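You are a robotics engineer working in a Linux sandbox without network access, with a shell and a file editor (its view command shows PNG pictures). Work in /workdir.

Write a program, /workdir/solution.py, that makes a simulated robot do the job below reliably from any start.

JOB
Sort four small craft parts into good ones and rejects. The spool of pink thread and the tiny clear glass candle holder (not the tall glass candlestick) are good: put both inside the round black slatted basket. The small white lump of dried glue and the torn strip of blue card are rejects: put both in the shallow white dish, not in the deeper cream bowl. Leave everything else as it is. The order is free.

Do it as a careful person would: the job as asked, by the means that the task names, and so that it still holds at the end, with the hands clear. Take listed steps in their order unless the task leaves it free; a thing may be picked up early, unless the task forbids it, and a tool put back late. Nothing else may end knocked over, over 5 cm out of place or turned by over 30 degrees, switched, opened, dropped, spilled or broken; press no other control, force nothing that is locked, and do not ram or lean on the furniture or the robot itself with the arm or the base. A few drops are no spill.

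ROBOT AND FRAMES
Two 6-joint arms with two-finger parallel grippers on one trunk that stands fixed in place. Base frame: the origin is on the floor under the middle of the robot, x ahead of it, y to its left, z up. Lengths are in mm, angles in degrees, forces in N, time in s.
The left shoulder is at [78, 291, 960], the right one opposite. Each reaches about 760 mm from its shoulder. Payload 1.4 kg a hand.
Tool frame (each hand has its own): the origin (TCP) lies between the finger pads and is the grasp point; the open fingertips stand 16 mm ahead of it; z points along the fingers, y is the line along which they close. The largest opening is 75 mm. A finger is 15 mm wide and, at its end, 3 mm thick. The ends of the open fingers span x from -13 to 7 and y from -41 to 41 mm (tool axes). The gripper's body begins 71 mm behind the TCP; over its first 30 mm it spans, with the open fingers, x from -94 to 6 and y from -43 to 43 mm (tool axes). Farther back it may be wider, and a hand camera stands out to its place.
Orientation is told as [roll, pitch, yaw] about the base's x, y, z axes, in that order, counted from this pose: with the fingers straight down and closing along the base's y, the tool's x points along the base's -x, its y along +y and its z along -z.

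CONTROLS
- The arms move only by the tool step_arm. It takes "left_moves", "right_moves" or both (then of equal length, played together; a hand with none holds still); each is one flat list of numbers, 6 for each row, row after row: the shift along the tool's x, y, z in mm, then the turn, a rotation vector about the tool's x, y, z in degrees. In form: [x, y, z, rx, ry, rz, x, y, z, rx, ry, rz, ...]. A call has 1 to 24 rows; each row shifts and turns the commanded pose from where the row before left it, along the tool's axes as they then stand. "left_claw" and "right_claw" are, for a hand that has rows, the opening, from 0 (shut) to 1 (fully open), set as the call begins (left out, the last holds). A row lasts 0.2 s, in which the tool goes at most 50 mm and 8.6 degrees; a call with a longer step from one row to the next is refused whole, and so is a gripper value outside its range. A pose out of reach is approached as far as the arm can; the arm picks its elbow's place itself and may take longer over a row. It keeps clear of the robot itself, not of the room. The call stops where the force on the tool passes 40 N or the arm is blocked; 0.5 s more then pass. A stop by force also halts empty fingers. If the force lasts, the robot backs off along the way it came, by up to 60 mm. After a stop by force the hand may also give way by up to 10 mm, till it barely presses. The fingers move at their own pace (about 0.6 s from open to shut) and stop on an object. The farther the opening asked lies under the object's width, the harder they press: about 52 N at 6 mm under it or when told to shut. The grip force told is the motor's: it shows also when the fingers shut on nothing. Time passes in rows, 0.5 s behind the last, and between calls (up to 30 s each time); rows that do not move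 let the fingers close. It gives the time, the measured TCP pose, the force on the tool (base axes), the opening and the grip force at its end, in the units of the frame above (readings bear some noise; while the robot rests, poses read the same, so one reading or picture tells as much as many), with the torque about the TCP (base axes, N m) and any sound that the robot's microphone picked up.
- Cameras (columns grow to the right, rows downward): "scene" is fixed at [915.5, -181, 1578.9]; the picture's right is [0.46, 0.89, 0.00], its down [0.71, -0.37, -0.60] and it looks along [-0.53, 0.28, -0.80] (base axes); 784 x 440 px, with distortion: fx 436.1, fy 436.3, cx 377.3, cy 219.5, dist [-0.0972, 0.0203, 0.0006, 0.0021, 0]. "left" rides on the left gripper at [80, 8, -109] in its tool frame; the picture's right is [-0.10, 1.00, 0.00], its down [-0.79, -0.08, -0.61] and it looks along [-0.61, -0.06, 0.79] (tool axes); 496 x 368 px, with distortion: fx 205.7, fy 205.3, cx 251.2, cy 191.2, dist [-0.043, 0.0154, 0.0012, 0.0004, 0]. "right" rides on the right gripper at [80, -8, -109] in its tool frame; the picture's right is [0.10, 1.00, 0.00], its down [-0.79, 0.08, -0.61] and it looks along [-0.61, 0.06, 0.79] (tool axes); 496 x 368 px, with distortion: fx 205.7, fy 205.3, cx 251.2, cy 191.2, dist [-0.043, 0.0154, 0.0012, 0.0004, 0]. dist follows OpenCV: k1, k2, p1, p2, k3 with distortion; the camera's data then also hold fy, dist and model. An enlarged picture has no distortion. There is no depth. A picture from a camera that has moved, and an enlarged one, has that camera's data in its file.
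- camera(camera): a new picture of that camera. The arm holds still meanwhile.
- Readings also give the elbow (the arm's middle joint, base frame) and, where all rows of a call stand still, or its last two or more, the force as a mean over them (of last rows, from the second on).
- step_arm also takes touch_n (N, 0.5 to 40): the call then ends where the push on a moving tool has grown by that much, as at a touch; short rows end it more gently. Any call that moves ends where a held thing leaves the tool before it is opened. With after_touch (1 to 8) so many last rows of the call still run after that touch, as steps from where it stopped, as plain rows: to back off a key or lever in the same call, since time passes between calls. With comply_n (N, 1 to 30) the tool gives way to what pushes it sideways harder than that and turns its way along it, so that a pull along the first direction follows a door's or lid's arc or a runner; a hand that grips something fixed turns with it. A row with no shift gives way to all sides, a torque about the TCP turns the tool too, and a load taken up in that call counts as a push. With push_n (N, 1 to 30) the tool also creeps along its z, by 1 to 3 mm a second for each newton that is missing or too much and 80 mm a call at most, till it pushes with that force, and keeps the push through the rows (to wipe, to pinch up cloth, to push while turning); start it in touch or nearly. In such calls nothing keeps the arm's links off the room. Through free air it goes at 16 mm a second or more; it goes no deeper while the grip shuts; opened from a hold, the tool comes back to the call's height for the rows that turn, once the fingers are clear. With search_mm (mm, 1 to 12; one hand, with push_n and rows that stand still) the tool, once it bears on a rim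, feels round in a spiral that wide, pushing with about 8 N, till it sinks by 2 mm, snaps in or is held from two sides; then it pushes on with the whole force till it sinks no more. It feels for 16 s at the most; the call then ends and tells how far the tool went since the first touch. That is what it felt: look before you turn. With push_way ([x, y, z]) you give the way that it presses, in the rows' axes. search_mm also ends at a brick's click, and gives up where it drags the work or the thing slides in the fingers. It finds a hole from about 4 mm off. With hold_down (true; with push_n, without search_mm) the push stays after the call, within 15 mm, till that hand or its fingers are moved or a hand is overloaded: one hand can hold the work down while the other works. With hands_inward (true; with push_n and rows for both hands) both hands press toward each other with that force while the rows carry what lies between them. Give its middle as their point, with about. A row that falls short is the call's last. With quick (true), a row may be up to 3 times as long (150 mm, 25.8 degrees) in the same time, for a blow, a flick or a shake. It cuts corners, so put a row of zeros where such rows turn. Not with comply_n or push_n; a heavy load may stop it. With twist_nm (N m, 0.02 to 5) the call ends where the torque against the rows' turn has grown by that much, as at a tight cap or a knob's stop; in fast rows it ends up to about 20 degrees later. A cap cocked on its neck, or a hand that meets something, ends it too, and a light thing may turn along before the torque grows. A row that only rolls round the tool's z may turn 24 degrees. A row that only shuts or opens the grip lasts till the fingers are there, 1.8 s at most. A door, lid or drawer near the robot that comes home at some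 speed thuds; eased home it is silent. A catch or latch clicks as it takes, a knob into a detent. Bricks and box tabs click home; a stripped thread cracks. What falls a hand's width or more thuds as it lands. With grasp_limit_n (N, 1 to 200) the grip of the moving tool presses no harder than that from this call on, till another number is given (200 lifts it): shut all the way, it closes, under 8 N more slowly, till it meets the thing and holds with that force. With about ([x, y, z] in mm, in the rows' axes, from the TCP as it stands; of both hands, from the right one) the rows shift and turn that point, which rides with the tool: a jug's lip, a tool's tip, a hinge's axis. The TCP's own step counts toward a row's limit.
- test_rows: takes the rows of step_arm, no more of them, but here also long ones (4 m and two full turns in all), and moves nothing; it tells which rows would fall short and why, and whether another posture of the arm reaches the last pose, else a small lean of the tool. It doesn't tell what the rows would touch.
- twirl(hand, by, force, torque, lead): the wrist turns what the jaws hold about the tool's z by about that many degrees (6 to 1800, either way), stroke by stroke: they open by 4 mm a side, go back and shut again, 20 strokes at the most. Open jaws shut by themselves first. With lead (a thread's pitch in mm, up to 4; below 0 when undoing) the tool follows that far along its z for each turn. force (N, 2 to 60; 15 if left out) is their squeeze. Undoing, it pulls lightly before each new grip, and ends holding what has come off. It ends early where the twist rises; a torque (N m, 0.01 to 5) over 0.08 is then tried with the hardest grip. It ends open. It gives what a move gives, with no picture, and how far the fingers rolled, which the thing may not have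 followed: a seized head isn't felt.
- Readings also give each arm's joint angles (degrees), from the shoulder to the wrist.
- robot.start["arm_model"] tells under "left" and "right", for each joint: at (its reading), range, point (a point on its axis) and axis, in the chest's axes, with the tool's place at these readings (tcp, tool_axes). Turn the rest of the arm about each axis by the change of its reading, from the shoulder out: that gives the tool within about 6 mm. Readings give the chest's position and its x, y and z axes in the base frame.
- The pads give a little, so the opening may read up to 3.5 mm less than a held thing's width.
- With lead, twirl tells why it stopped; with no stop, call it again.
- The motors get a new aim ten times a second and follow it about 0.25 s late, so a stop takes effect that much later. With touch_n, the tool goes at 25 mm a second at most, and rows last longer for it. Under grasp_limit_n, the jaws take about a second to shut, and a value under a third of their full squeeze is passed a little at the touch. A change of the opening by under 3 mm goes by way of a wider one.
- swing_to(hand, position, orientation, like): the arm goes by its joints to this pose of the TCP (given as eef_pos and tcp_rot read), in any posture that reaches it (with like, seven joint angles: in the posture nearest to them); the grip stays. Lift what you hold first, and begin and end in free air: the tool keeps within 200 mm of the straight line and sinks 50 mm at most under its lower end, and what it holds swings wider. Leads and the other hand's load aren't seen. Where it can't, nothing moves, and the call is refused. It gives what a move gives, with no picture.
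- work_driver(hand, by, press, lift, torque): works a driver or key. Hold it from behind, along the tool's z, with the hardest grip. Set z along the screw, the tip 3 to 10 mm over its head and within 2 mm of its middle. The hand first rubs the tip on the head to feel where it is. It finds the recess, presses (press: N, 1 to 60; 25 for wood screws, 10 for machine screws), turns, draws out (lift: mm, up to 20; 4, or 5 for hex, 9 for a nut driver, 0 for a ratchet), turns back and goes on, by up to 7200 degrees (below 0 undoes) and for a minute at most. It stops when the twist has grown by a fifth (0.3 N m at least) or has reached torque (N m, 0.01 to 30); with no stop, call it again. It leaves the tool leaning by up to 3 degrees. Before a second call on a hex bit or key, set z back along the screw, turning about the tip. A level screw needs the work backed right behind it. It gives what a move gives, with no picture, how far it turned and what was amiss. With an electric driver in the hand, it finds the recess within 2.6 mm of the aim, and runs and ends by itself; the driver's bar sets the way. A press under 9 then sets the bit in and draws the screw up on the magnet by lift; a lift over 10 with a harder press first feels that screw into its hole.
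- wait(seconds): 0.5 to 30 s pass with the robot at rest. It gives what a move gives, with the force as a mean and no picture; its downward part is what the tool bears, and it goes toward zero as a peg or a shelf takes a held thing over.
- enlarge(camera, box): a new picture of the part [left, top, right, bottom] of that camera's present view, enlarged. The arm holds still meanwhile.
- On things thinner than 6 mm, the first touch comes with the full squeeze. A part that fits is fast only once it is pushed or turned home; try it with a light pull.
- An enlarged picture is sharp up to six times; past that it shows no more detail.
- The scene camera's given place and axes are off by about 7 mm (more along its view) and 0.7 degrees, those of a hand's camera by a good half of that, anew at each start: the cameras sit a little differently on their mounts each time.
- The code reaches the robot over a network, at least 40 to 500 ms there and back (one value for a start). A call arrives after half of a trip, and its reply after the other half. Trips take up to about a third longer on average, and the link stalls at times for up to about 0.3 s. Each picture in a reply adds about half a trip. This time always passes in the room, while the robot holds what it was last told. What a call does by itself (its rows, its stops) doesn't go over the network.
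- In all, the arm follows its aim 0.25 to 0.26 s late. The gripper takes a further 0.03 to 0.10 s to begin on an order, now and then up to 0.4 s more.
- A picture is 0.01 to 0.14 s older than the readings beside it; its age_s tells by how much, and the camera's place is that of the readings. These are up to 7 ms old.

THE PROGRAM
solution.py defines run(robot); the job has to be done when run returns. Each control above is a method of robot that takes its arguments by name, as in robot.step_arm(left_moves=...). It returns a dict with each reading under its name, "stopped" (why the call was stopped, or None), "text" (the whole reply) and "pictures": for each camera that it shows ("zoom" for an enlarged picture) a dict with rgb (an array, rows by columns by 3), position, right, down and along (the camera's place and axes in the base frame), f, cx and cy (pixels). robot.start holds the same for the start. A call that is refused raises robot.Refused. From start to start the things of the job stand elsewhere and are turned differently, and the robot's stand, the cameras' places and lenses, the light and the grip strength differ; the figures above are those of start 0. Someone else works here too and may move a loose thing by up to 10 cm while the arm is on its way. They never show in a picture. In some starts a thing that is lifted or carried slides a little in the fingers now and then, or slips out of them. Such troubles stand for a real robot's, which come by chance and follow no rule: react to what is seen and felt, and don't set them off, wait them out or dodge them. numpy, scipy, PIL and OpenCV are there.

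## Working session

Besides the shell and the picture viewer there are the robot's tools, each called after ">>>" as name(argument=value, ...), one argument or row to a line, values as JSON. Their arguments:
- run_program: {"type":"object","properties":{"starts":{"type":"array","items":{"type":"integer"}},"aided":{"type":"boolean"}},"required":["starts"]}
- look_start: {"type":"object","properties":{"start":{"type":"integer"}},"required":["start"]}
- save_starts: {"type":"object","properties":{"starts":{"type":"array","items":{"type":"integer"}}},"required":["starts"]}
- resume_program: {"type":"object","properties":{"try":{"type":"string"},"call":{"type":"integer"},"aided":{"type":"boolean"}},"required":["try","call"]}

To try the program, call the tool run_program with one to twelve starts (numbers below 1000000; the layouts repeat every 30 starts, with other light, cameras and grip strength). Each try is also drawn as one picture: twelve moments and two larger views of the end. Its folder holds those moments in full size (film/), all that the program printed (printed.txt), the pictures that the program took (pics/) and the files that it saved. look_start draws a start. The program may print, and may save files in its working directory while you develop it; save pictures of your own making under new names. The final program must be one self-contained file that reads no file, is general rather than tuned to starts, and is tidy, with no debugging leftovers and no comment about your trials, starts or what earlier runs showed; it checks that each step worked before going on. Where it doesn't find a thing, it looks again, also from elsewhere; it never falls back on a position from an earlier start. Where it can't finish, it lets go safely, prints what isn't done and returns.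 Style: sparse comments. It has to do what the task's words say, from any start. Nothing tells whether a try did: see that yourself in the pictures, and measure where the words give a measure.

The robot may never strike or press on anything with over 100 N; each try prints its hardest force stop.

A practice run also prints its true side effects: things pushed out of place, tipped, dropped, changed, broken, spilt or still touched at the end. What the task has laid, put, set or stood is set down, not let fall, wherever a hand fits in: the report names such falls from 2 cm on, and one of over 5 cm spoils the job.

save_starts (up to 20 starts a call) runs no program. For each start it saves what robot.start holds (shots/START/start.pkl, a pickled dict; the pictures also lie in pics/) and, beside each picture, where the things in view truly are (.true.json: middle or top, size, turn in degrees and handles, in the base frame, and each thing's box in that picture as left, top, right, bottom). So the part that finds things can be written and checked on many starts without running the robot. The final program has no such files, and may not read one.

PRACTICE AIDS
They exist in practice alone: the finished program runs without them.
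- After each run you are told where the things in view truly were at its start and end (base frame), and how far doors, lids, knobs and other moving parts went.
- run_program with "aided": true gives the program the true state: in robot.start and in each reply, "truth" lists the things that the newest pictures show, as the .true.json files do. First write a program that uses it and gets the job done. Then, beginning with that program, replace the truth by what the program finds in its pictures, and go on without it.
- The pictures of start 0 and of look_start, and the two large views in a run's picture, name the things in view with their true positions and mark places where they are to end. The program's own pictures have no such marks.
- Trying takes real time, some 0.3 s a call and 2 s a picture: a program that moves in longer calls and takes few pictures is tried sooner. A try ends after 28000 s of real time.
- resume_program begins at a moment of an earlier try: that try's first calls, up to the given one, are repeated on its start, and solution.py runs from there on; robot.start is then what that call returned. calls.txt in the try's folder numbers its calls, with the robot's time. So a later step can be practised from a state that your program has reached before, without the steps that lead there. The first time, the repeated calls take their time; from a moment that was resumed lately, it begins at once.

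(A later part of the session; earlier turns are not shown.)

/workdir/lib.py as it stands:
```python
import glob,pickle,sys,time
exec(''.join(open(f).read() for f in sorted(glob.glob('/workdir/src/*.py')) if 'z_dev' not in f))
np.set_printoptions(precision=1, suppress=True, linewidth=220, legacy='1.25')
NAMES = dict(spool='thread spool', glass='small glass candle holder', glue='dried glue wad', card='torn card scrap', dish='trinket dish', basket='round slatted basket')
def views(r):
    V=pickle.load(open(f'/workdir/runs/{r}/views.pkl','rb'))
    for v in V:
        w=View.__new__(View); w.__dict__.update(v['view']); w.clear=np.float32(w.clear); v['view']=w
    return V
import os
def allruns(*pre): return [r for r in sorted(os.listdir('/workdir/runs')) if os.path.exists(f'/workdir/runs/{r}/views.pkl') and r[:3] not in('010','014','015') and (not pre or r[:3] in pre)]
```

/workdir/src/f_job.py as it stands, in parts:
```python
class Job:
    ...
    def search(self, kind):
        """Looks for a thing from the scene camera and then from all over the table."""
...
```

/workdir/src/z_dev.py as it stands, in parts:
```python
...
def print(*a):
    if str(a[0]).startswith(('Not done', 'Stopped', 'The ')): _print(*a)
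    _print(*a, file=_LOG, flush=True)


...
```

```bash
cd /workdir && python3 brief.py 065; for s in 336 340; do echo == $s; grep -v -e sight -e ' look' -e 'plan t' -e steer runs/065_start$s/dev.txt | cut -c1-200; done
```

```text
065_start330 
   CARD s0.84(0,1) s0.82(-2,0) L-0.3 g17.1 f13 f13 mv:card(-4,2,-9)#36
065_start331 
   CARD s0.89(4,-4) s0.84(4,-4) L1.3 g17.6 f9 f9 mv:card(4,5,-6)#35
065_start332 
   CARD s0.87(0,1) s0.85(0,2) L0.1 !eased#20 gap23.5 L0.8 g17.2 f6 f6
065_start333 
   CARD s0.83(0,0) s0.77(0,0) L-2.1 g16.7 f12 f11 mv:card(5,-1,-11)#35
065_start334 
   CARD s0.90(0,0) s0.81(0,0) L2.6 !eased#24 gap23.0 L2.8 g17.0 f9 STOP#30left !putback#31 gap0.8
065_start335 
   CARD s0.90(1,-2) s0.88(0,-1) L2.4 !eased#22 gap23.4 L2.2 g16.6 f8 f8
065_start336 
   CARD s0.87(-3,1) mv:card(61,30,0)#14 ! lost none (close 0.15) !failed#19 gap74.9 ! not inside card none survey 
   CARD s0.70(-1,0) s0.69(0,0) L2.0 g17.0 f8 f8 mv:card(-5,8,-6)#55
065_start337 
   CARD s0.86(0,1) s0.86(0,2) L0.6 g16.6 f12 f12 mv:card(3,-1,-7)#37
065_start338 
   CARD s0.86(0,0) s0.79(0,0) L1.6 g16.3 f8 f8 nudge#34
065_start339 
   CARD s0.88(-4,5) s0.81(-4,5) L0.7 g16.8 f11 f10 mv:card(5,6,-7)#36
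065_start340 
   CARD s0.86(0,1) s0.79(0,2) L1.8 STOP#25left !failed#29 gap74.9 ! not inside card none survey over 
   CARD s0.80(0,1) s0.76(-2,1) L0.1 STOP#59left STOP#60left !failed#63 gap74.6 ! not inside card none survey over 
   CARD s0.75(-1,2) s0.72(-3,2) L2.5 L2.4 g16.4 f8 f8 mv:card(-2,2,-4)#107
065_start341 
   CARD s0.88(0,0) s0.84(-2,0) L-1.4 L-1.8 g17.0 f10 f11
== 336
SURVEY ['glass', 'spool', 'card', 'glue']
OVER [503.2 -17.5 750. ]
PICK card 29.6 card 0.88 at [382. -46.] yaw 152 err [-3.5 -0.4] eyaw -2
  spot card 0.87 at [381. -44.] yaw 152 err [-3.2  1.2] eyaw -2 (close 0.87)
  MOVED torn card scrap [383.0, -44.0, 759.0] [444.0, -14.0, 759.0] call 14
! lost none (close 0.15)
  ! failed #19 tips 91.8 cmd [0.8 0.7 4.7] F [ 2.1  1.4 -1.5] gap 74.9 0.0 obj(tool) [-27.7  56.8 105.7] z 759.0 tilt 0
! not inside card none
SURVEY ['card']
PICK card 57.4 card 0.88 at [442. -16.] yaw 158 err [-3.3  0. ] eyaw 0
  spot card 0.70 at [445. -15.] yaw 158 err [-1.   0.8] eyaw 0 (close 0.70)
  spot card 0.69 at [445. -17.] yaw 158 err [-0.4 -0.8] eyaw 0 (close 0.69)
  landed  #40 tips 2.0 cmd [ -2.2  -3.9 -10.5] F [1.  0.7 4.3] gap 42.0 0.1 obj(tool) [ 0.1  0.6 11.5] z 759.0 tilt 0
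  down    #41 tips 1.6 cmd [ -2.4  -3.2 -10.1] F [-2.1 -2.1  4.5] gap 23.0 0.2 obj(tool) [ 0.4  1.2 10.9] z 759.0 tilt 0
  shut    #42 tips 1.6 cmd [ -2.6  -2.4 -10.2] F [-0.3  1.   4.1] gap 17.3 5.3 obj(tool) [ 0.7 -0.3  9.9] z 760.0 tilt 2
  down    #42 tips 1.6 cmd [ -2.6  -2.4 -10.2] F [-0.3  1.   4.1] gap 17.3 5.3 obj(tool) [ 0.7 -0.3  9.9] z 760.0 tilt 2
  shut    #43 tips 1.6 cmd [ -2.6  -2.4 -10.2] F [0.7 0.2 3.3] gap 17.3 4.5 obj(tool) [ 0.7 -0.3  9.9] z 760.0 tilt 2
  picked  #45 tips 41.9 cmd [1.8 3.8 9.5] F [-0.1 -1.3 -2. ] gap 17.0 4.2 obj(tool) [-0.1 -2.  11.8] z 799.0 tilt 1
  fall 8 [  0.5 -12.3   0.3   0.2   0. ]
  fall 8 [  0.3 -12.2  -0.1   0.3   0. ]
  lowered #54 tips 17.5 cmd [-0.6 -1.7 -8.9] F [0.5 0.2 3.1] gap 17.0 4.2 obj(tool) [ 1.8 -3.7  9.1] z 776.0 tilt 5
  settled #54 tips 17.5 cmd [-0.6 -1.7 -8.9] F [0.5 0.2 3.1] gap 17.0 4.2 obj(tool) [ 1.8 -3.7  9.1] z 776.0 tilt 5
  MOVED torn card scrap [489.0, 52.0, 776.0] [484.0, 60.0, 770.0] call 55
  inside card card 0.91 at [482.  55.] yaw 36 err [-3.9 -3. ] eyaw 0
end cpu 23
== 340
SURVEY ['glass', 'spool', 'card', 'glue']
OVER [528.8  26.4 750. ]
PICK card 31.5 card 0.87 at [506. -78.] yaw 158 err [ 1.  -0.6] eyaw 2
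  spot card 0.86 at [505. -76.] yaw 154 err [0.9 1.5] eyaw -2 (close 0.86)
  spot card 0.79 at [504. -74.] yaw 154 err [-0.8  2.6] eyaw -2 (close 0.79)
  landed  #21 tips 1.8 cmd [-3.4  1.4 -9.5] F [2.1 0.8 3.9] gap 41.9 0.1 obj(tool) [ 0.2 -2.7 11.3] z 759.0 tilt 0
  down    #22 tips 1.7 cmd [-4.3  0.3 -9.4] F [-2.1 -1.5  1.5] gap 23.9 0.4 obj(tool) [ 0.6 -4.1 11. ] z 759.0 tilt 0
  shut    #23 tips 2.4 cmd [ -4.5   0.4 -10. ] F [-0.3 -1.5  2.7] gap 16.1 6.0 obj(tool) [ 0.6 -2.7 11.7] z 759.0 tilt 0
  down    #23 tips 2.4 cmd [ -4.5   0.4 -10. ] F [-0.3 -1.5  2.7] gap 16.1 6.0 obj(tool) [ 0.6 -2.7 11.7] z 759.0 tilt 0
  shut    #24 tips 2.4 cmd [ -4.5   0.4 -10. ] F [-0.7 -1.   2.6] gap 16.1 5.8 obj(tool) [ 0.6 -2.7 11.7] z 759.0 tilt 0
  STOP call 25 stopped in row 13 (right hand): the held thing left the tool; the commanded pose is now the measured one
  ! failed #29 tips 77.7 cmd [1.7 1.  9.3] F [-0.9 -1.1 -1.7] gap 74.9 0.1 obj(tool) [22.8  2.2 85.6] z 759.0 tilt 0
! not inside card none
SURVEY ['card']
OVER [518.6  21.1 750. ]
PICK card 83.0 card 0.87 at [503. -79.] yaw 162 err [-0.4 -0.2] eyaw 0
  spot card 0.80 at [503. -78.] yaw 162 err [-0.3  1. ] eyaw 0 (close 0.80)
  spot card 0.76 at [501. -77.] yaw 162 err [-2.2  1.7] eyaw 0 (close 0.76)
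  landed  #55 tips 0.1 cmd [ -3.1  -2.  -11.1] F [-1.1 -1.1  3.5] gap 41.9 0.0 obj(tool) [-2.4 -2.  10. ] z 759.0 tilt 0
  down    #56 tips 0.1 cmd [ -5.3  -3.3 -11.1] F [-2.  -0.6  3.2] gap 23.9 0.0 obj(tool) [-0.3 -3.5  9.3] z 759.0 tilt 0
  shut    #57 tips 0.1 cmd [ -5.6  -3.2 -11.1] F [ 0.3 -0.4  3.6] gap 17.4 4.7 obj(tool) [-0.  -3.4  9.2] z 759.0 tilt 0
  down    #57 tips 0.1 cmd [ -5.6  -3.2 -11.1] F [ 0.3 -0.4  3.6] gap 17.4 4.7 obj(tool) [-0.  -3.4  9.2] z 759.0 tilt 0
  shut    #58 tips 0.1 cmd [ -5.6  -3.2 -11.1] F [ 0.4 -0.2  4.4] gap 17.4 4.2 obj(tool) [-0.  -3.4  9.2] z 759.0 tilt 0
  STOP call 59 stopped in row 8 (right hand): the held thing left the tool; the commanded pose is now the measured one
  STOP call 60 stopped in row 1 (right hand): the held thing left the tool; the commanded pose is now the measured one
  ! failed #63 tips 71.8 cmd [2.9 2.4 9.3] F [ 0.8 -0.8 -1.2] gap 74.6 0.1 obj(tool) [24.8  1.  76.8] z 759.0 tilt 0
! not inside card none
SURVEY ['card']
OVER [518.6  21.1 750. ]
PICK card 135.6 card 0.83 at [503. -78.] yaw 170 err [-0.1  0. ] eyaw 0
  spot card 0.75 at [502. -75.] yaw 170 err [-1.2  2.7] eyaw 0 (close 0.75)
  spot card 0.72 at [499. -75.] yaw 168 err [-3.8  2.9] eyaw -2 (close 0.72)
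  landed  #89 tips 2.5 cmd [-3.6 -2.1 -9.7] F [-0.6  0.9  3.6] gap 41.6 0.7 obj(tool) [-0.3 -3.7 13.9] z 759.0 tilt 0
  down    #90 tips 2.5 cmd [-3.8 -2.3 -9.6] F [-2.7 -1.3  2.9] gap 23.4 0.1 obj(tool) [-0.2 -3.9 13.7] z 759.0 tilt 0
  shut    #91 tips 4.4 cmd [ -5.7  -2.4 -11.4] F [-1.1 -1.3  3.5] gap 15.1 2.1 obj(tool) [ 2.1 -2.2 14.2] z 759.0 tilt 0
  landed  #93 tips 2.4 cmd [ -4.9  -1.8 -13.4] F [-1.  -1.   5.7] gap 23.1 0.1 obj(tool) [ 0.2 -1.5 13.1] z 759.0 tilt 0
  down    #93 tips 2.4 cmd [ -4.9  -1.8 -13.4] F [-1.  -1.   5.7] gap 23.1 0.1 obj(tool) [ 0.2 -1.5 13.1] z 759.0 tilt 0
  shut    #94 tips 3.1 cmd [ -5.7  -2.5 -14.1] F [-2.  -2.2  5.1] gap 16.4 7.3 obj(tool) [ 1.2 -2.3 13.3] z 759.0 tilt 3
  down    #94 tips 3.1 cmd [ -5.7  -2.5 -14.1] F [-2.  -2.2  5.1] gap 16.4 7.3 obj(tool) [ 1.2 -2.3 13.3] z 759.0 tilt 3
  shut    #95 tips 3.1 cmd [ -5.9  -2.5 -14.1] F [-2.  -2.2  4.3] gap 16.4 7.6 obj(tool) [ 0.6 -2.2 13.8] z 759.0 tilt 4
  picked  #97 tips 47.3 cmd [0.7 1.1 5.8] F [ 3.1  1.8 -1.6] gap 16.4 7.4 obj(tool) [ 1.  -3.2 14.9] z 802.0 tilt 4
  fall 8 [  0.5 -12.3   0.3   0.2   0. ]
  fall 8 [  0.3 -12.2  -0.1   0.3   0. ]
  lowered #106 tips 15.8 cmd [-2.3 -2.4 -8.2] F [-4.9 -6.3  2.1] gap 16.4 7.3 obj(tool) [3.5 1.6 9.5] z 773.0 tilt 5
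  settled #106 tips 15.8 cmd [-2.3 -2.4 -8.2] F [-4.9 -6.3  2.1] gap 16.4 7.3 obj(tool) [3.5 1.6 9.5] z 773.0 tilt 5
  MOVED torn card scrap [517.0, 144.0, 773.0] [515.0, 146.0, 769.0] call 107
  inside card card 0.82 at [516. 142.] yaw 44 err [-3.4 -1.6] eyaw 0
end cpu 35
```

```bash
cd /workdir && cat > t_slip.py <<'E'
import glob,re,collections,sys
C=collections.Counter();rows=[]
for f in sorted(glob.glob('runs/*/dev.txt')):
    n=int(f.split('/')[1][:3])
    if n<int(sys.argv[1]): continue
    L=open(f).read().split('\nPICK ')[1:]
    for b in L:
        kind=b.split()[0]
        sh=[l for l in b.splitlines() if l.strip().startswith('shut')]
        if not sh: continue
        st=[l for l in b.splitlines() if 'left the' in l]
        picked='  picked' in b
        res='ok' if not st and 'lowered' in b and '! putback' not in b else ('lift' if not picked else 'carry') if st else 'other'
        C[kind,res]+=1
        if kind=='card':
            l=sh[-1] if picked or not st else [x for x in sh if int(x.split('#')[1].split()[0])<=int(st[0].split()[2])][-1]
            m=re.search(r'tips (\S+) .*gap (\S+) (\S+)',l); o=re.search(r'obj\(tool\) \[(.*?)\] z (\S+) tilt (\S+)',l)
            pl=[x for x in b.splitlines() if 'plan tilt' in x]
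            rows.append((res,f.split('/')[1],m.groups(),o and o.groups(),pl[-1].strip() if pl else '',st[0].split('row')[1][:4] if st else ''))
for k in sorted(C): print(k,C[k])
import pickle;pickle.dump(rows,open('slip.pkl','wb'))
for r in rows:
    if r[0]!='ok': print(*r)
E
python3 t_slip.py 36
```

```text
('card', 'carry') 7
('card', 'lift') 4
('card', 'ok') 33
('card', 'other') 12
('glass', 'ok') 12
('glue', 'carry') 2
('glue', 'lift') 2
('glue', 'ok') 25
('glue', 'other') 1
('spool', 'ok') 14
('spool', 'other') 1
carry 041_start474 ('3.2', '15.5', '3.5') (' 2.9 -0.3 11.8', '759.0', '0') plan tilt 29 yaw -3 roll -5 gap 42 r 581 skew 0  14 
lift 041_start475 ('19.8', '0.0', '7.8') ('20.1  0.  20.3', '759.0', '0') plan tilt 28 yaw 8 roll 14 gap 42 r 598 skew 0  7 (
lift 041_start475 ('1.2', '16.8', '2.4') ('-0.9  3.1 13. ', '759.0', '0') plan tilt 44 yaw 2 roll 2 gap 42 r 600 skew -12  13 
carry 041_start477 ('-4.8', '17.4', '3.1') (' 0.7 -3.4  3.8', '759.0', '0') plan tilt 8 yaw -18 roll -64 gap 42 r 473 skew 0  17 
other 041_start477 ('6.0', '16.2', '3.9') (' 3.5 -5.3 19.9', '757.0', '139') plan tilt 33 yaw 11 roll -30 gap 42 r 599 skew 0 
carry 041_start477 ('5.9', '19.7', '4.7') (' 8.8 -4.5 20. ', '754.0', '117') plan tilt 37 yaw 0 roll -25 gap 42 r 596 skew 11  11 
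carry 041_start477 ('9.5', '16.8', '5.0') ('14.7 -2.  20.8', '754.0', '117') plan tilt 37 yaw 2 roll -21 gap 42 r 590 skew 12  3 (
other 041_start477 ('-0.4', '17.7', '2.8') ('-9.9  1.5 19.7', '754.0', '117') plan tilt 18 yaw -16 roll -40 gap 32 r 585 skew -17 
other 041_start477 ('4.7', '17.1', '2.8') (' 5.5 -2.7 18.7', '757.0', '141') plan tilt 31 yaw 1 roll -51 gap 42 r 594 skew -6 
other 042_start477 ('6.4', '0.0', '0.1') (' 1.7 10.2 28.5', '754.0', '117') plan tilt 33 yaw 11 roll -30 gap 42 r 600 skew 0 
other 042_start477 ('4.5', '0.0', '7.6') ('12.4 14.2 25.3', '754.0', '117') plan tilt 47 yaw 8 roll -34 gap 42 r 597 skew 6 
other 043_start477 ('0.0', '0.0', '14.1') ('-30.1 -11.6  37.2', '754.0', '117')  
other 044_start477 ('36.0', '0.0', '14.7') ('70.3 19.5 -1.8', '754.0', '117') plan tilt 43 yaw -15 roll -29 gap 32 r 560 skew 0 
other 044_start477 ('-0.6', '0.0', '11.3') (' 5.4 15.2 10.1', '754.0', '117') plan tilt 22 yaw -10 roll -22 gap 42 r 541 skew 0 
other 045_start477 ('0.0', '0.6', '0.1') ('12.8  5.8  5.8', '754.0', '117') plan tilt 33 yaw -32 roll -39 gap 32 r 552 skew -11 
other 045_start477 ('5.1', '0.3', '28.2') ('9.3 2.3 9.3', '758.0', '153') plan tilt 44 yaw -1 roll -1 gap 42 r 557 skew 18 
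carry 047_start3021 ('0.0', '17.4', '3.8') ('2.3 1.8 6.7', '760.0', '3') plan tilt 6 yaw 7 roll 50 gap 42 r 477 skew 0  11 
other 052_start4022 ('6.6', '0.0', '45.9') (' 38.5  19.8 -18. ', '773.0', '25') plan tilt 8 yaw 5 roll 33 gap 42 r 488 skew 0 
carry 052_start4022 ('1.5', '17.7', '3.9') ('15.9 -0.9  8.8', '759.0', '2') plan tilt 0 yaw 0 roll -100 gap 42 r 448 skew 30  1 (
other 057_start477 ('-0.4', '0.0', '15.1') ('15.9  5.6  1.6', '754.0', '118') plan tilt 33 yaw -32 roll -39 gap 32 r 552 skew -11 
carry 065_start334 ('2.9', '17.0', '4.7') (' 4.1 -2.9 10.6', '759.0', '1') plan tilt 18 yaw 6 roll 18 gap 42 r 476 skew 0  19 
lift 065_start340 ('2.4', '16.1', '5.8') (' 0.6 -2.7 11.7', '759.0', '0') plan tilt 16 yaw -18 roll -47 gap 42 r 497 skew 6  13 
lift 065_start340 ('0.1', '17.4', '4.2') ('-0.  -3.4  9.2', '759.0', '0') plan tilt 16 yaw -11 roll -32 gap 42 r 494 skew 12  8 (
```

```bash
cd /workdir && python3 - <<'E'
import glob,re,collections
C=collections.Counter();S=collections.defaultdict(list)
for f in sorted(glob.glob('runs/*/dev.txt')):
    n=int(f.split('/')[1][:3])
    for b in open(f).read().split('\nPICK ')[1:]:
        kind=b.split()[0]
        if 'shut' not in b and 'picked' not in b: continue
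        st='left the' in b
        C[n//10*10,kind,st]+=1
        if st: S[f.split('/')[1]].append(kind)
for k in sorted(C): print(k,C[k])
print(dict(S))
E
```

```text
(0, 'card', False) 2
(0, 'glass', False) 2
(0, 'glue', False) 2
(0, 'spool', False) 2
(10, 'card', False) 40
(10, 'card', True) 15
(10, 'glass', False) 20
(10, 'glue', False) 18
(10, 'glue', True) 7
(10, 'spool', False) 21
(20, 'card', False) 42
(20, 'card', True) 17
(20, 'glass', False) 48
(20, 'glass', True) 4
(20, 'glue', False) 51
(20, 'glue', True) 2
(20, 'spool', False) 47
(30, 'card', False) 21
(30, 'card', True) 9
(30, 'glass', False) 25
(30, 'glass', True) 1
(30, 'glue', False) 25
(30, 'spool', False) 25
(40, 'card', False) 24
(40, 'card', True) 7
(40, 'glass', False) 12
(40, 'glue', False) 17
(40, 'glue', True) 3
(40, 'spool', False) 12
(50, 'card', False) 8
(50, 'card', True) 1
(50, 'glue', False) 8
(50, 'glue', True) 1
(50, 'spool', False) 3
(60, 'card', False) 13
(60, 'card', True) 3
(60, 'glue', False) 1
{'011_start2': ['glue'], '011_start5': ['card'], '012_start24': ['glue', 'glue', 'glue'], '012_start27': ['card', 'card', 'card'], '012_start29': ['glue', 'glue'], '012_start3': ['glue'], '017_start19': ['card'], '017_start24': ['card', 'card'], '018_start0': ['card'], '018_start15': ['card', 'card'], '018_start24': ['card', 'card', 'card'], '018_start27': ['card', 'card'], '023_start2': ['glass', 'card', 'card'], '023_start201': ['card'], '023_start207': ['glass'], '023_start223': ['card'], '023_start235': ['card'], '024_start204': ['card', 'glue'], '024_start223': ['card'], '024_start250': ['card', 'card', 'card', 'card'], '027_start250': ['card'], '028_start303': ['card'], '028_start312': ['card'], '028_start320': ['glass'], '029_start301': ['card'], '029_start302': ['glass', 'glue'], '029_start311':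 ['card'], '029_start328': ['card'], '034_start421': ['card'], '034_start422': ['card'], '034_start424': ['card', 'card'], '034_start426': ['card'], '034_start443': ['card'], '035_start421': ['card'], '035_start432': ['glass'], '035_start437': ['card', 'card'], '041_start474': ['card'], '041_start475': ['card', 'card'], '041_start477': ['card', 'card', 'card'], '047_start3021': ['card'], '047_start3023': ['glue', 'glue', 'glue'], '052_start4022': ['card'], '056_start426': ['glue'], '065_start334': ['card'], '065_start340': ['card', 'card']}
```

```bash
cd /workdir && ls -t | head -100 | tr '\n' ' '; echo; ls runs | cut -c1-3 | uniq -c | awk '{printf "%s:%s ", $2,$1}'; echo; for r in 013 014 015 016 017 019 025 026 027; do for d in runs/${r}_*; do echo "== $d"; tail -5 $d/printed.txt | cut -c1-200; break; done; done
```

```text
slip.pkl t_slip.py runs solution.py r_card.py o.png r_rim.py src_058 r_probe.py solution_058.bak r_last.py plan_new.txt plan_old.txt t_post2.py post.pkl t_post.py src_050 r_spool.py solution_050.bak o1.png solution_046.bak src t_hem.py t_near.py t_near2.py t_plan2.py t_lean.py r_glue.py t_settle.py t_end.py solution_036.bak t_gluestat.py t_ni.py t_cover2.py P.pkl t_cover.py o2.png t_miss.py r_tip.py x_slip.py tiles.py solution_030.bak t_card.py t_in3.py t_in2.py t_glob.py t2.py t_plan.py solution_024.bak t.py t_flip.py e.py brief.py t_bare.py shots t_cont.py exp_card.py build.py t_in.py t_reg.py reg.pkl t_reg0.py ed.py show.py lib.py t_find.py v8.py v7.py v6.py v5.py w_glue.png w_card.png w_glass.png w_spool.png t_part.py fitwad.py v4.py v3.py v2.py exp_wad.py o_glue.png o_glass.png c_glue_down.png c_glue_hover.png c_glue_zoom.png c_glass_down.png c_glass_hover.png c_glass_zoom.png crops.py v1.py v downpics.py endpics.py lay2.py lay.py t_shape.py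 t_fit.py prof.py fing.py calib.py 
003:1 004:1 005:1 006:1 007:3 008:2 009:2 010:1 011:4 012:8 013:4 014:1 015:1 016:2 017:6 018:5 019:3 022:6 023:8 024:8 025:1 026:1 027:1 028:12 029:12 030:12 031:1 032:1 033:1 034:12 035:12 036:12 037:9 038:1 039:1 040:1 041:10 042:1 043:1 044:1 045:1 046:12 047:2 048:1 049:1 050:12 051:1 052:1 053:1 054:1 055:1 056:1 057:1 058:10 059:1 060:1 061:1 062:1 063:1 064:1 065:12 
== runs/013_start0
numpy/_core/fromnumeric.py:3860: RuntimeWarning: Mean of empty slice.
  return _methods._mean(a, axis=axis, dtype=dtype,
numpy/_core/_methods.py:144: RuntimeWarning: invalid value encountered in scalar divide
  ret = ret.dtype.type(ret / rcount)
== runs/014_start0
== runs/015_start0
== runs/016_start0
== runs/017_start15
numpy/_core/fromnumeric.py:3860: RuntimeWarning: Mean of empty slice.
  return _methods._mean(a, axis=axis, dtype=dtype,
numpy/_core/_methods.py:144: RuntimeWarning: invalid value encountered in scalar divide
  ret = ret.dtype.type(ret / rcount)
== runs/019_start0
== runs/025_start235
== runs/026_start204
== runs/027_start250
```

```bash
cd /workdir && cat exp_card.py | head -70; cat t_card.py | head -40; for r in 007 008 009 013 014 015 016; do for d in runs/${r}_*; do echo "== $d"; ls $d; done; done 2>/dev/null | tr '\n' ' ' | cut -c1-1500
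```

```text
def _trial(self, force, target, tilt, tag=''):
    arm = self.arm; t = TRUTH[NAMES['card']]
    if t['centre'][2] < 700 or t['tilt'] > 20: return False
    part = self.things['card'] = Thing('card', t['centre'] + offset(), t['yaw'])
    p, R, gap = plan_grasp(arm, part, self.obstacles(part), self.things['dish'])
    if tilt is not None:
        R2 = attitude(bearing(R[:, 1]) - 90, tilt); p2 = part.at + 5 * UP - 11 * R2[:, 2]
        p2[2] = TABLE + 1 - carried(np.zeros(3), R2, finger_points(gap, 1))[:, 2].min()
        if arm.reaches(p2, R2): p, R = p2, R2
    self.travel(*arm.above(p, R, 50))
    if not hasattr(self, 'n') or self.n % 4 == 0: self.look()
    self.n = getattr(self, 'n', 0) + 1
    arm.grip(gap); arm.descend(p, R, (25, 12, 1)); arm.land()
    def rel():
        q, Q = arm.pose(); t = TRUTH[NAMES['card']]
        return '%.1f/%.1f/z%.0f/t%d' % (arm.gap, arm.state['right_grip_force'], (t['centre'] + offset() - q) @ Q[:, 2], t['tilt'])
    Fz = arm.state['right_wrist_force'][2]; lean = np.degrees(np.arcsin(arm.pose()[1][2, 1]))
    arm.grip(target, 8, grasp_limit_n=force); out = [rel()]
    arm.ease(21); out.append(rel())
    src = arm.pose()
    for i in range(3):
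        c = arm.commanded(); arm.move(c[0] + 12 * UP, c[1], pace=4); out.append(rel())
    arm.move(*arm.above(*src, 40)); c = arm.commanded()
    ok = arm.gap > 4 and arm.move(c[0], turn(18 * level(bearing(c[0] - arm.base) - 90)) @ c[1]) and arm.move(*c)
    arm.step([arm.aim] * 15); out.append(rel())
    ok = TRUTH[NAMES['card']]['centre'][2] > 768
    print('T f%g to%d tilt%d lean%.1f Fz%.1f' % (force, target, np.degrees(np.arccos(-R[2, 2])), lean, Fz), 'OK  ' if ok else 'LOST', *out)
    if ok: arm.descend(*src, (18, 1))
    arm.grip(42, 3); arm.move(*arm.above(*arm.pose(), 50))
    return True


def _work(self):
    self.survey([])
    Arm(self.robot, "left").park()
    self.search('dish')
    middle = np.mean([self.things[kind].at for kind in WALLS], axis=0)
    self.look_over(middle - 60 * level(bearing(middle - self.arm.base)))
    self.kind = 'card'
    for k in ('glass', 'spool', 'glue'): self.things[k] = Thing(k, TRUTH[NAMES[k]]['centre'] + offset())
    for cfg in CFGS:
        if not _trial(self, *cfg): break
    self.sorted = set(GOALS)
Job.work = _work
CFGS = [(2, 0, None), (3, 0, None), (5, 15, None), (5, 0, None), (9, 15, None), (9, 0, None)] * 3
from lib import *
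S=[];M=[]
for r in allruns('023','024','028','029'):
    for v in views(r):
        if v['args']!=('card',) or v['tag'] not in('close','inside'): continue
        T=v['truth'][NAMES['card']]; w=v['view']
        if v['tag']=='close':
            g=Thing('card',T['centre']+v['offset']); p=match_part(w,g); S.append((round(p.score,2),round(norm((p.at-g.at)[:2]))))
print(len(S),sorted(S)[:12],np.mean(S,0))
== runs/007_start1 calls.txt film film.png log.pkl pics printed.txt solution.py == runs/007_start3 calls.txt film film.png log.pkl pics printed.txt solution.py == runs/007_start6 calls.txt film film.png log.pkl pics printed.txt solution.py == runs/008_start0 calls.txt film film.png pics printed.txt solution.py views.pkl == runs/008_start4 calls.txt film film.png pics printed.txt solution.py views.pkl == runs/009_start0 calls.txt dev.txt film film.png pics printed.txt solution.py views.pkl == runs/009_start4 calls.txt dev.txt film film.png pics printed.txt solution.py views.pkl == runs/013_start0 calls.txt dev.txt film film.png pics printed.txt solution.py views.pkl == runs/013_start24 calls.txt dev.txt film film.png pics printed.txt solution.py views.pkl == runs/013_start3 calls.txt dev.txt film film.png pics printed.txt solution.py views.pkl == runs/013_start8 calls.txt dev.txt film film.png pics printed.txt solution.py views.pkl == runs/014_start0 calls.txt dev.txt film film.png pics printed.txt solution.py views.pkl == runs/015_start0 calls.txt dev.txt film film.png pics printed.txt solution.py views.pkl == runs/016_start0 calls.txt dev.txt film film.png pics printed.txt solution.py views.pkl == runs/016_start9 calls.txt dev.txt film film.png pics printed.txt solution.py views.pkl 
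```

```bash
cd /workdir && grep -h '^T ' runs/01[3-9]*/dev.txt | cut -c1-190 | head -70
```

```text
T r 489 tilt 3 rel 129 z 3.7 4.1 F 3.2 [ 0.6  0.7 14.4] [ 0.5 -1.4 14.3] turn 0 gap 39.3 39.1 up 777.0 20 OK
T r 488 tilt 20 rel 23 z 24.0 23.2 F -0.8 [ 8.6  3.6 33.7] [10.   1.4 35.7] turn 0 gap 0.2 0.2 up 756.0 19 FAIL
T r 488 tilt 35 rel 96 z 1.7 0.5 F 4.3 [ 1.2  0.5 13.3] [ 1.8 -5.2 12.6] turn 0 gap 34.6 34.6 up 775.0 20 OK
T r 493 tilt 3 rel 97 z 3.7 3.4 F 2.8 [ 2.4 -0.5 13.6] [ 2.7 -3.3 13.4] turn 1 gap 34.9 34.6 up 781.0 20 OK
T r 490 tilt 20 rel 74 z 1.5 -2.0 F 0.8 [ 1.8 -0.8  9.4] [ 1.7 -0.3  9.2] turn 0 gap 33.4 33.4 up 776.0 21 OK
T r 490 tilt 35 rel 101 z 1.8 -1.9 F 1.7 [ 1.7  0.9 10.1] [ 0.2 -1.3 11.3] turn 5 gap 34.6 34.6 up 776.0 19 OK
T r 492 tilt 3 rel 88 z 1.7 1.9 F 1.2 [-2.5 -1.4 12.4] [-0.2 -1.4 12.1] turn 0 gap 34.4 34.4 up 784.0 19 OK
T r 497 tilt 20 rel 104 z 0.3 0.1 F 2.3 [-0.  -0.1 12.3] [ 1.1 -2.3 11.8] turn -1 gap 35.7 35.7 up 776.0 20 OK
T r 499 tilt 35 rel 113 z 1.0 0.4 F 1.1 [ 2.2  0.6 12.6] [ 2.2 -0.9 12.3] turn 1 gap 36.3 36.3 up 776.0 20 OK
T r 499 tilt 3 rel 14 z 0.8 1.1 F 0.5 [-0.4  0.2 11.5] [-1.5  2.2 12.1] turn -3 gap 32.3 16.8 up 756.0 19 FAIL
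T r 516 tilt 20 rel 54 z -1.2 -1.5 F 1.3 [ 0.2  0.6 10.5] [-0.7 -2.5 10.8] turn 1 gap 33.2 33.2 up 778.0 22 OK
T r 515 tilt 35 rel 18 z 51.2 51.4 F -0.9 [31.9 -0.8 54. ] [31.3 -0.3 53.8] turn 0 gap 0.0 0.0 up 756.0 19 FAIL
T r 515 tilt 9 rel 73 z 0.5 -1.2 F 2.1 [1.  0.1 9.7] [0.  1.3 9.6] turn 1 gap 33.4 33.4 up 786.0 20 OK
T r 513 tilt 20 rel 102 z -0.8 -1.0 F -0.3 [ 2.5  0.8 10.2] [ 0.1 -0.2 10.7] turn 1 gap 35.1 35.1 up 775.0 20 OK
T r 516 tilt 35 rel 36 z 51.1 50.8 F -0.2 [31.5 -2.9 53.6] [33.2 -2.8 55.2] turn 0 gap 0.0 0.0 up 756.0 19 FAIL
T r 516 tilt 9 rel 78 z 2.3 2.2 F 1.3 [ 0.5  0.3 13.2] [ 0.9 -2.  13.1] turn 1 gap 33.4 33.4 up 784.0 20 OK
T r 515 tilt 20 rel 33 z 1.8 1.8 F 3.4 [ 0.3  1.1 13.9] [ 0.2  1.  15.8] turn 2 gap 32.5 17.4 up 756.0 19 FAIL
T r 536 tilt 35 rel 63 z -0.7 -0.7 F 2.1 [ 2.1 -0.9 11.3] [ 1.8 -0.9 11.2] turn 0 gap 32.8 32.8 up 776.0 19 OK
T r 536 tilt 15 rel 130 z -0.3 -0.1 F 0.4 [-0.  -1.  11.6] [ 0.9 -1.3 13.8] turn 0 gap 39.1 39.1 up 777.0 20 OK
T r 538 tilt 20 rel 119 z -0.2 -0.2 F 1.8 [ 0.4  0.4 11.8] [ 0.  -0.2 11.9] turn 3 gap 37.0 37.0 up 774.0 20 OK
T r 536 tilt 35 rel 103 z -0.1 0.2 F 1.0 [ 3.   0.6 11.7] [ 3.5  0.  11.2] turn 0 gap 35.7 35.7 up 777.0 21 OK
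T r 581 tilt 24 rel -164 z 3.4 3.3 F 3.3 [ 2.4 -0.2 15. ] [ 3.1 -0.2 15. ] turn -3 gap 34.3 24.8 up 756.0 19 FAIL
T r 608 tilt 29 rel -132 z 3.7 2.2 F 3.5 [ 1.   0.5 14.9] [ 5.  -1.9 12.4] turn 0 gap 34.0 34.0 up 778.0 18 OK
T r 607 tilt 35 rel -130 z 1.2 1.4 F 2.2 [ 3.3 -0.4 13.1] [ 2.9 -1.9 13.2] turn 0 gap 33.7 33.7 up 773.0 20 OK
T r 608 tilt 30 rel -123 z 3.3 3.7 F 1.9 [ 4.2  0.8 15. ] [ 4.4 -1.2 14.1] turn 1 gap 33.0 33.0 up 778.0 19 OK
T r 607 tilt 29 rel -135 z 2.9 2.9 F 1.4 [ 3.4 -0.8 14.5] [ 3.2 -0.4 14.5] turn 0 gap 34.3 34.3 up 772.0 17 OK
T r 607 tilt 35 rel -123 z 4.1 2.0 F 4.3 [ 4.3  0.2 12.9] [ 5.8 -1.9 10.2] turn 2 gap 33.0 33.0 up 777.0 20 OK
T r 609 tilt 30 rel -139 z 3.0 3.0 F 2.7 [ 3.9 -0.2 14.3] [ 3.9 -0.9 14.1] turn 0 gap 34.7 34.7 up 772.0 17 OK
T r 609 tilt 29 rel -135 z 2.8 3.0 F 2.2 [ 3.  -0.3 14.8] [ 6.6 -2.2 15.6] turn -1 gap 31.3 18.4 up 756.0 19 FAIL
T r 630 tilt 35 rel -75 z 2.0 2.3 F 3.4 [ 3.   0.1 14.3] [ 3.7 -1.2 13.8] turn 3 gap 36.0 36.0 up 770.0 17 OK
T r 632 tilt 35 rel -83 z 3.0 3.3 F 2.1 [ 5.4  0.4 13.8] [ 4.6 -1.9 13.5] turn 1 gap 35.0 34.7 up 775.0 19 OK
T r 629 tilt 35 rel -71 z 3.5 3.5 F 1.7 [ 5.2 -1.  14.2] [ 3.7 -3.3 15.3] turn 3 gap 36.4 36.4 up 770.0 17 OK
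T r 632 tilt 35 rel -82 z 2.6 2.6 F 4.0 [ 4.3 -0.6 13.7] [ 4.8 -0.7 13.4] turn 0 gap 35.4 35.4 up 774.0 20 OK
T r 631 tilt 35 rel -101 z 1.8 2.2 F 2.1 [ 5.1  0.4 12.7] [ 6.4 -4.5 11.6] turn -1 gap 33.7 33.7 up 773.0 19 OK
T r 628 tilt 35 rel -80 z 3.2 2.1 F 2.0 [ 4.2  0.2 13.2] [ 3.1 -1.9 14.1] turn 4 gap 34.3 34.3 up 772.0 18 OK
T r 629 tilt 35 rel -89 z 11.6 11.9 F 4.7 [13.   2.1 19. ] [ -0.5 -12.2  27.1] turn 25 gap 0.0 0.0 up 756.0 19 FAIL
T r 649 tilt 35 rel -111 z 3.0 3.3 F 3.4 [ 4.4 -0.4 14.6] [ 2.7 -8.1 15.7] turn 24 gap 0.0 0.0 up 756.0 19 FAIL
T r 653 tilt 44 rel 171 z 4.3 0.5 F 1.7 [-1.6  8.3 16.8] [-2.4  8.7 16.8] turn 2 gap 0.0 0.0 up 756.0 19 FAIL
T r 423 tilt 3 rel -167 z 1.7 2.0 F 1.8 [ 1.   0.5 12.3] [ 3.3 -2.2 12.8] turn -6 gap 34.0 16.1 up 756.0 19 FAIL
T r 403 tilt 20 rel 172 z 1.4 1.5 F 2.2 [ 3.3 -0.6 12.6] [ 3.9 -3.1 12.2] turn -1 gap 38.8 38.8 up 782.0 20 OK
T r 461 tilt 35 rel 17 z -0.3 -0.1 F 1.2 [432.8   0.4 626. ] [434.5  -1.6 624.4] turn 0 gap 0.0 0.0 up 6.0 19 FAIL
T r 461 tilt 3 rel 90 z 1.2 -2.4 F 1.4 [ 44.3  -2.6 756.7] [ 46.2   0.9 756.5] turn 0 gap 0.0 0.0 up 6.0 19 FAIL
T r 461 tilt 20 rel 99 z 2.1 2.6 F -0.5 [258.2  -4.  719. ] [257.7  -2.9 718.9] turn 0 gap 0.0 0.0 up 6.0 19 FAIL
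T r 462 tilt 35 rel 50 z 3.0 3.2 F 3.0 [434.3   1.1 629. ] [440.4   8.2 624.6] turn 0 gap 0.0 0.0 up 6.0 19 FAIL
T r 462 tilt 3 rel -24 z 2.7 3.0 F 2.6 [ 38.2   3.1 762.4] [ 37.1   8.7 761.7] turn 0 gap 0.0 0.0 up 6.0 19 FAIL
T r 461 tilt 20 rel -4 z 2.7 2.9 F 2.9 [263.5  -1.7 717.5] [263.7   9.3 717. ] turn 0 gap 0.0 0.0 up 6.0 19 FAIL
T r 461 tilt 35 rel -12 z 2.0 1.7 F 0.1 [434.2   0.  627.2] [431.4  12.3 628. ] turn 0 gap 1.0 1.0 up 6.0 19 FAIL
T r 461 tilt 3 rel 92 z 1.5 -2.6 F 0.9 [ 39.3   3.6 756.7] [ 37.8   3.3 756.6] turn 0 gap 0.0 0.0 up 6.0 19 FAIL
T r 462 tilt 20 rel 56 z 1.6 0.1 F 3.3 [253.5  -0.4 718. ] [257.7  -9.4 715.7] turn 0 gap 0.0 0.0 up 6.0 19 FAIL
T r 462 tilt 35 rel -3 z 1.4 1.6 F 1.9 [429.8  -0.9 630.1] [429.1  13.7 629.9] turn 0 gap 0.0 0.0 up 6.0 19 FAIL
T r 461 tilt 3 rel -3 z -0.1 -3.5 F 0.7 [ 39.3   0.2 755.8] [ 38.1  -0.  755.5] turn 0 gap 0.0 0.0 up 6.0 19 FAIL
T r 461 tilt 20 rel 72 z 1.5 1.6 F -0.8 [260.4  -4.  717.2] [255.5  -1.9 718.5] turn 0 gap 0.0 0.0 up 6.0 19 FAIL
T r 462 tilt 35 rel 44 z 2.8 2.9 F 4.0 [435.6   0.9 627.7] [435.5   3.5 627.7] turn 0 gap 0.0 0.0 up 6.0 19 FAIL
T r 462 tilt 3 rel 80 z 2.5 2.7 F 2.2 [ 40.4  -1.9 762. ] [ 42.5   6.1 761.7] turn 0 gap 0.0 0.0 up 6.0 19 FAIL
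T r 462 tilt 20 rel -5 z 1.8 2.2 F 1.9 [261.5  -2.2 717.4] [258.9   4.9 717.6] turn 0 gap 0.0 0.0 up 6.0 19 FAIL
T r 461 tilt 35 rel 85 z 0.0 0.1 F 1.3 [431.6  -3.5 627.1] [432.8   0.6 626.1] turn 0 gap 0.0 0.0 up 6.0 19 FAIL
T r 462 tilt 3 rel -12 z 1.5 2.1 F 0.6 [ 38.3   1.4 761.5] [ 37.    3.8 761. ] turn 0 gap 0.0 0.0 up 6.0 19 FAIL
T r 461 tilt 20 rel 30 z 1.2 1.1 F -0.4 [257.5  -0.8 717.8] [253.4  -2.1 718.8] turn 0 gap 0.0 0.0 up 6.0 19 FAIL
T r 462 tilt 35 rel 10 z 1.3 -1.4 F 2.8 [431.    1.8 625.6] [433.2   4.1 623.9] turn 0 gap 0.0 0.0 up 6.0 19 FAIL
T r 466 tilt 3 rel 176 z 8.9 9.0 F 7.6 [ 0.7  0.1 19.3] [ 0.1  3.1 19.1] turn 0 gap 38.6 38.6 up 776.0 20 OK
T r 463 tilt 20 rel -162 z 7.7 7.9 F 8.0 [ 4.3 -0.4 19. ] [ 3.2  6.1 19.2] turn -1 gap 35.3 22.4 up 756.0 19 FAIL
T r 462 tilt 35 rel 105 z 54.9 54.5 F 0.3 [30.7 -5.4 58.7] [30.7 -4.4 58.1] turn 0 gap 0.0 0.0 up 756.0 19 FAIL
T r 462 tilt 3 rel 115 z 2.2 2.5 F 2.4 [-0.1  0.7 12.8] [ 0.5 -4.8 12.3] turn 2 gap 37.0 37.0 up 780.0 20 OK
T r 460 tilt 20 rel 89 z 2.0 1.0 F 0.3 [ 1.6 -1.1 12.6] [ 0.5 -4.6 12.5] turn 3 gap 34.0 34.0 up 778.0 20 OK
T r 458 tilt 35 rel 164 z 1.4 -0.7 F 0.9 [ 1.2 -0.1 11.9] [ 4.3 -4.7 10. ] turn -6 gap 39.3 39.3 up 783.0 19 OK
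T r 459 tilt 3 rel 164 z 4.0 4.3 F 3.8 [-0.2 -0.7 14.7] [ 2.9 -6.  14.5] turn -2 gap 40.3 40.3 up 779.0 20 OK
T r 460 tilt 20 rel 110 z 2.0 -1.1 F 1.8 [ 1.4 -0.2 10.5] [ 2.6 -3.8  9.9] turn -4 gap 37.0 37.0 up 780.0 20 OK
T r 457 tilt 35 rel -178 z -1.4 -1.1 F 0.5 [ 0.7 -0.7 11.7] [-20.4  -5.   25.8] turn -51 gap 0.0 0.0 up 756.0 19 FAIL
T r 480 tilt 3 rel 141 z 2.2 2.2 F 2.9 [-0.1 -0.8 12.6] [-1.2 -3.8 12.3] turn 5 gap 39.3 39.3 up 777.0 21 OK
T r 475 tilt 20 rel -123 z 0.0 0.4 F 1.5 [ 1.4  0.  12.1] [-2.2 -6.7 13.8] turn 1 gap 31.4 20.8 up 756.0 19 FAIL
```

```bash
cd /workdir && grep -h '^T f' runs/0[12]*/dev.txt | cut -c1-170 | head -45; grep -h '^T f' runs/0[12]*/dev.txt | awk '{k=$2" "$3; n[k]++; if($7=="OK")o[k]++} END{for(k in n) print k, o[k]"/"n[k]}' | sort
```

```text
T force 5 gap 17.0 -> 17.0 OK
T force 9 gap 16.6 -> 16.6 OK
T force 5 gap 16.4 -> 16.4 OK
T force 9 gap 16.8 -> 16.8 OK
T force 5 gap 17.0 -> 17.0 OK
T force 9 NOPICK
T force 5 NOPICK
T force 9 NOPICK
T force 5 gap 16.7 -> 16.7 OK
T force 9 gap 16.7 -> 16.7 OK
T force 5 NOPICK
T force 9 gap 16.7 -> 0.0 LOST
T force 5 gap 16.0 -> 16.0 OK
T force 9 NOPICK
T force 5 gap 16.2 -> 15.6 OK
T force 9 NOPICK
T force 5 gap 17.2 -> 16.8 OK
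T force 9 NOPICK
T force 5 gap 16.4 -> 16.4 OK
T force 9 gap 16.8 -> 16.8 OK
T f2 to0 tilt19 lean0.0 Fz5.3 LOST 0.0/40.0/z5/t0 0.0/40.0/z5/t0 0.0/39.9/z6/t0 0.0/40.0/z12/t0 0.0/40.6/z23/t0 0.0/40.3/z36/t0
T f3 to0 tilt20 lean0.2 Fz3.2 OK   16.8/6.9/z7/t3 16.8/6.9/z7/t3 16.8/7.2/z8/t3 16.6/6.0/z8/t3 16.6/5.8/z8/t3 16.6/6.1/z8/t6
T f5 to15 tilt19 lean0.5 Fz2.8 OK   17.0/6.4/z8/t0 17.0/6.4/z8/t0 17.0/6.6/z8/t1 17.0/6.7/z8/t2 17.0/6.4/z8/t2 17.0/6.2/z8/t1
T f5 to0 tilt20 lean0.2 Fz3.9 OK   17.0/5.8/z8/t2 17.0/5.8/z8/t2 17.0/6.7/z8/t2 17.0/6.2/z9/t3 17.0/6.3/z9/t3 17.0/5.7/z8/t2
T f9 to15 tilt20 lean0.1 Fz4.6 OK   16.8/9.9/z8/t2 16.8/9.9/z8/t2 16.8/9.8/z8/t2 16.8/9.2/z9/t3 16.8/9.8/z9/t3 16.8/9.6/z8/t2
T f9 to0 tilt20 lean0.2 Fz2.5 LOST 16.0/6.1/z9/t0 16.0/6.1/z9/t0 16.2/6.4/z10/t0 0.0/1.0/z22/t0 0.0/0.5/z23/t0 0.0/0.5/z37/t0
T f2 to0 tilt20 lean0.2 Fz5.7 OK   16.0/5.5/z9/t0 16.0/5.5/z9/t0 16.0/5.6/z9/t0 14.7/2.4/z11/t0 14.5/1.9/z11/t1 14.5/1.8/z12/t2
T f3 to0 tilt20 lean-0.0 Fz2.3 OK   16.4/5.1/z9/t0 16.4/5.1/z9/t0 16.0/3.6/z10/t1 16.0/3.3/z10/t1 16.0/3.1/z11/t1 16.0/2.7/z10/t1
T f5 to15 tilt20 lean-0.1 Fz4.8 OK   15.8/4.2/z9/t0 15.8/4.2/z9/t0 15.8/4.0/z10/t0 15.5/3.7/z11/t1 15.5/3.3/z11/t1 15.5/2.9/z10/t2
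T f5 to0 tilt20 lean0.3 Fz4.6 OK   16.8/6.0/z8/t2 16.8/6.0/z8/t2 16.8/5.9/z8/t2 16.6/5.2/z9/t4 16.6/5.0/z9/t4 16.6/5.0/z8/t6
T f9 to15 tilt20 lean-0.2 Fz3.8 OK   17.0/8.1/z8/t1 17.0/8.1/z8/t1 17.0/6.9/z9/t1 17.0/7.4/z8/t3 17.0/7.6/z9/t3 17.0/7.4/z8/t1
T f9 to0 tilt20 lean0.3 Fz4.8 OK   16.6/7.5/z8/t3 16.6/7.5/z8/t3 16.6/7.6/z9/t3 16.4/6.8/z9/t3 16.4/6.5/z10/t3 16.4/7.1/z9/t5
T f2 to0 tilt20 lean0.4 Fz3.4 OK   16.8/5.3/z9/t2 16.8/5.3/z9/t2 16.8/5.1/z9/t2 16.8/5.3/z10/t2 16.8/5.5/z10/t2 16.8/4.9/z10/t3
T f3 to0 tilt20 lean-0.1 Fz2.8 OK   16.8/6.2/z8/t2 16.8/6.2/z8/t2 16.8/6.3/z8/t2 16.6/4.9/z10/t6 16.6/5.2/z10/t6 16.6/5.4/z9/t5
T f2 to0 tilt29 lean-0.1 Fz4.4 OK   17.3/6.0/z7/t4 17.3/6.0/z7/t4 17.3/6.6/z8/t4 17.3/6.4/z8/t4 17.3/5.8/z8/t4 17.3/6.2/z8/t4
T f3 to0 tilt29 lean-0.1 Fz3.4 OK   17.7/7.0/z9/t3 17.7/7.0/z9/t3 17.7/7.5/z10/t3 17.7/7.4/z10/t4 17.7/7.6/z11/t4 17.3/6.8/z9/t3
T f5 to15 tilt29 lean0.1 Fz2.6 LOST 15.3/2.6/z11/t0 15.3/2.6/z11/t0 15.3/2.5/z12/t0 15.3/3.0/z13/t0 15.3/3.5/z13/t1 14.6/0.1/z52/t0
T f5 to0 tilt35 lean0.1 Fz3.7 OK   17.0/7.1/z9/t2 17.0/7.1/z9/t2 17.0/7.0/z10/t2 17.0/7.2/z10/t3 17.0/7.3/z10/t3 17.0/7.1/z9/t3
T f9 to15 tilt35 lean-0.0 Fz4.2 OK   16.0/5.7/z11/t0 16.0/5.7/z11/t0 15.6/5.1/z11/t0 15.6/5.5/z11/t1 15.6/5.2/z11/t1 15.6/5.1/z10/t1
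T f9 to0 tilt35 lean0.2 Fz4.0 OK   16.7/12.5/z10/t5 16.7/12.5/z10/t5 16.7/12.1/z10/t5 16.7/12.2/z10/t5 16.7/12.7/z10/t5 16.7/13.1/z10/t5
T f2 to0 tilt34 lean-0.2 Fz1.5 OK   17.0/6.7/z9/t9 17.0/6.7/z9/t9 17.0/6.0/z10/t9 17.0/6.9/z9/t9 17.0/6.4/z9/t9 17.0/6.7/z9/t9
T f3 to0 tilt35 lean0.2 Fz6.3 OK   16.7/6.2/z10/t5 16.7/6.2/z10/t5 16.7/6.2/z10/t5 16.7/5.9/z10/t5 16.7/6.2/z11/t6 16.7/6.2/z10/t6
T f5 to15 tilt34 lean-0.0 Fz4.9 OK   16.0/4.3/z13/t0 16.0/4.3/z13/t0 16.0/4.1/z13/t0 16.0/3.5/z14/t0 16.0/3.2/z14/t0 16.0/3.1/z13/t3
T f5 to0 tilt34 lean0.1 Fz4.1 OK   17.0/7.1/z12/t1 17.0/7.1/z12/t1 17.0/7.1/z13/t1 17.0/7.4/z13/t1 17.0/7.5/z12/t2 17.0/6.9/z12/t2
T f9 to15 tilt34 lean0.1 Fz4.2 OK   16.3/9.8/z12/t4 16.3/9.8/z12/t4 16.3/9.8/z12/t4 16.3/10.1/z13/t4 16.3/9.5/z13/t4 16.3/9.7/z12/t4
f2 to0 8/9
f3 to0 9/9
f5 to0 7/8
f5 to15 6/8
f9 to0 7/8
f9 to15 8/8
force 5 /10
force 9 /10
```

```bash
cd /workdir && cat x_slip.py; cat build.py
```

```text
def run(robot):
    arm = Arm(robot, "right")
    np.set_printoptions(precision=1, suppress=True)
    def tell(tag):
        r = robot.camera(camera="right")
        t = [t for t in r.get("truth", []) if "candle holder" in t["name"]]
        p, R = arm.pose()
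        print(tag, "z", round(p[2], 1), "gap", arm.gap, arm.state["right_grip_force"], (np.array(t[0]["centre"]) - p) @ R if t else None, t[0]["centre"][2] if t else "", t[0]["tilt"] if t else "", arm.state["stopped"])
    tell("start")
    p, R = arm.pose()
    for h in (10, 20, 30, 40, 50, 60, 80):
        arm.move(*arm.above(p - R[:, 2] * [30, 30, 0] * min(h / 50, 1), R, h), pace=4)
        tell(h)
import sys,glob
files=sorted(glob.glob('/workdir/src/*.py'))
if 'final' in sys.argv: files=[f for f in files if 'z_dev' not in f]
s=''.join(open(f).read() for f in files)
s+=''.join(open(f).read() for f in sys.argv[1:] if f.endswith('.py'))
open('/workdir/solution.py','w').write(s);compile(s,'s','exec');print(len(s.splitlines()),'lines')
```

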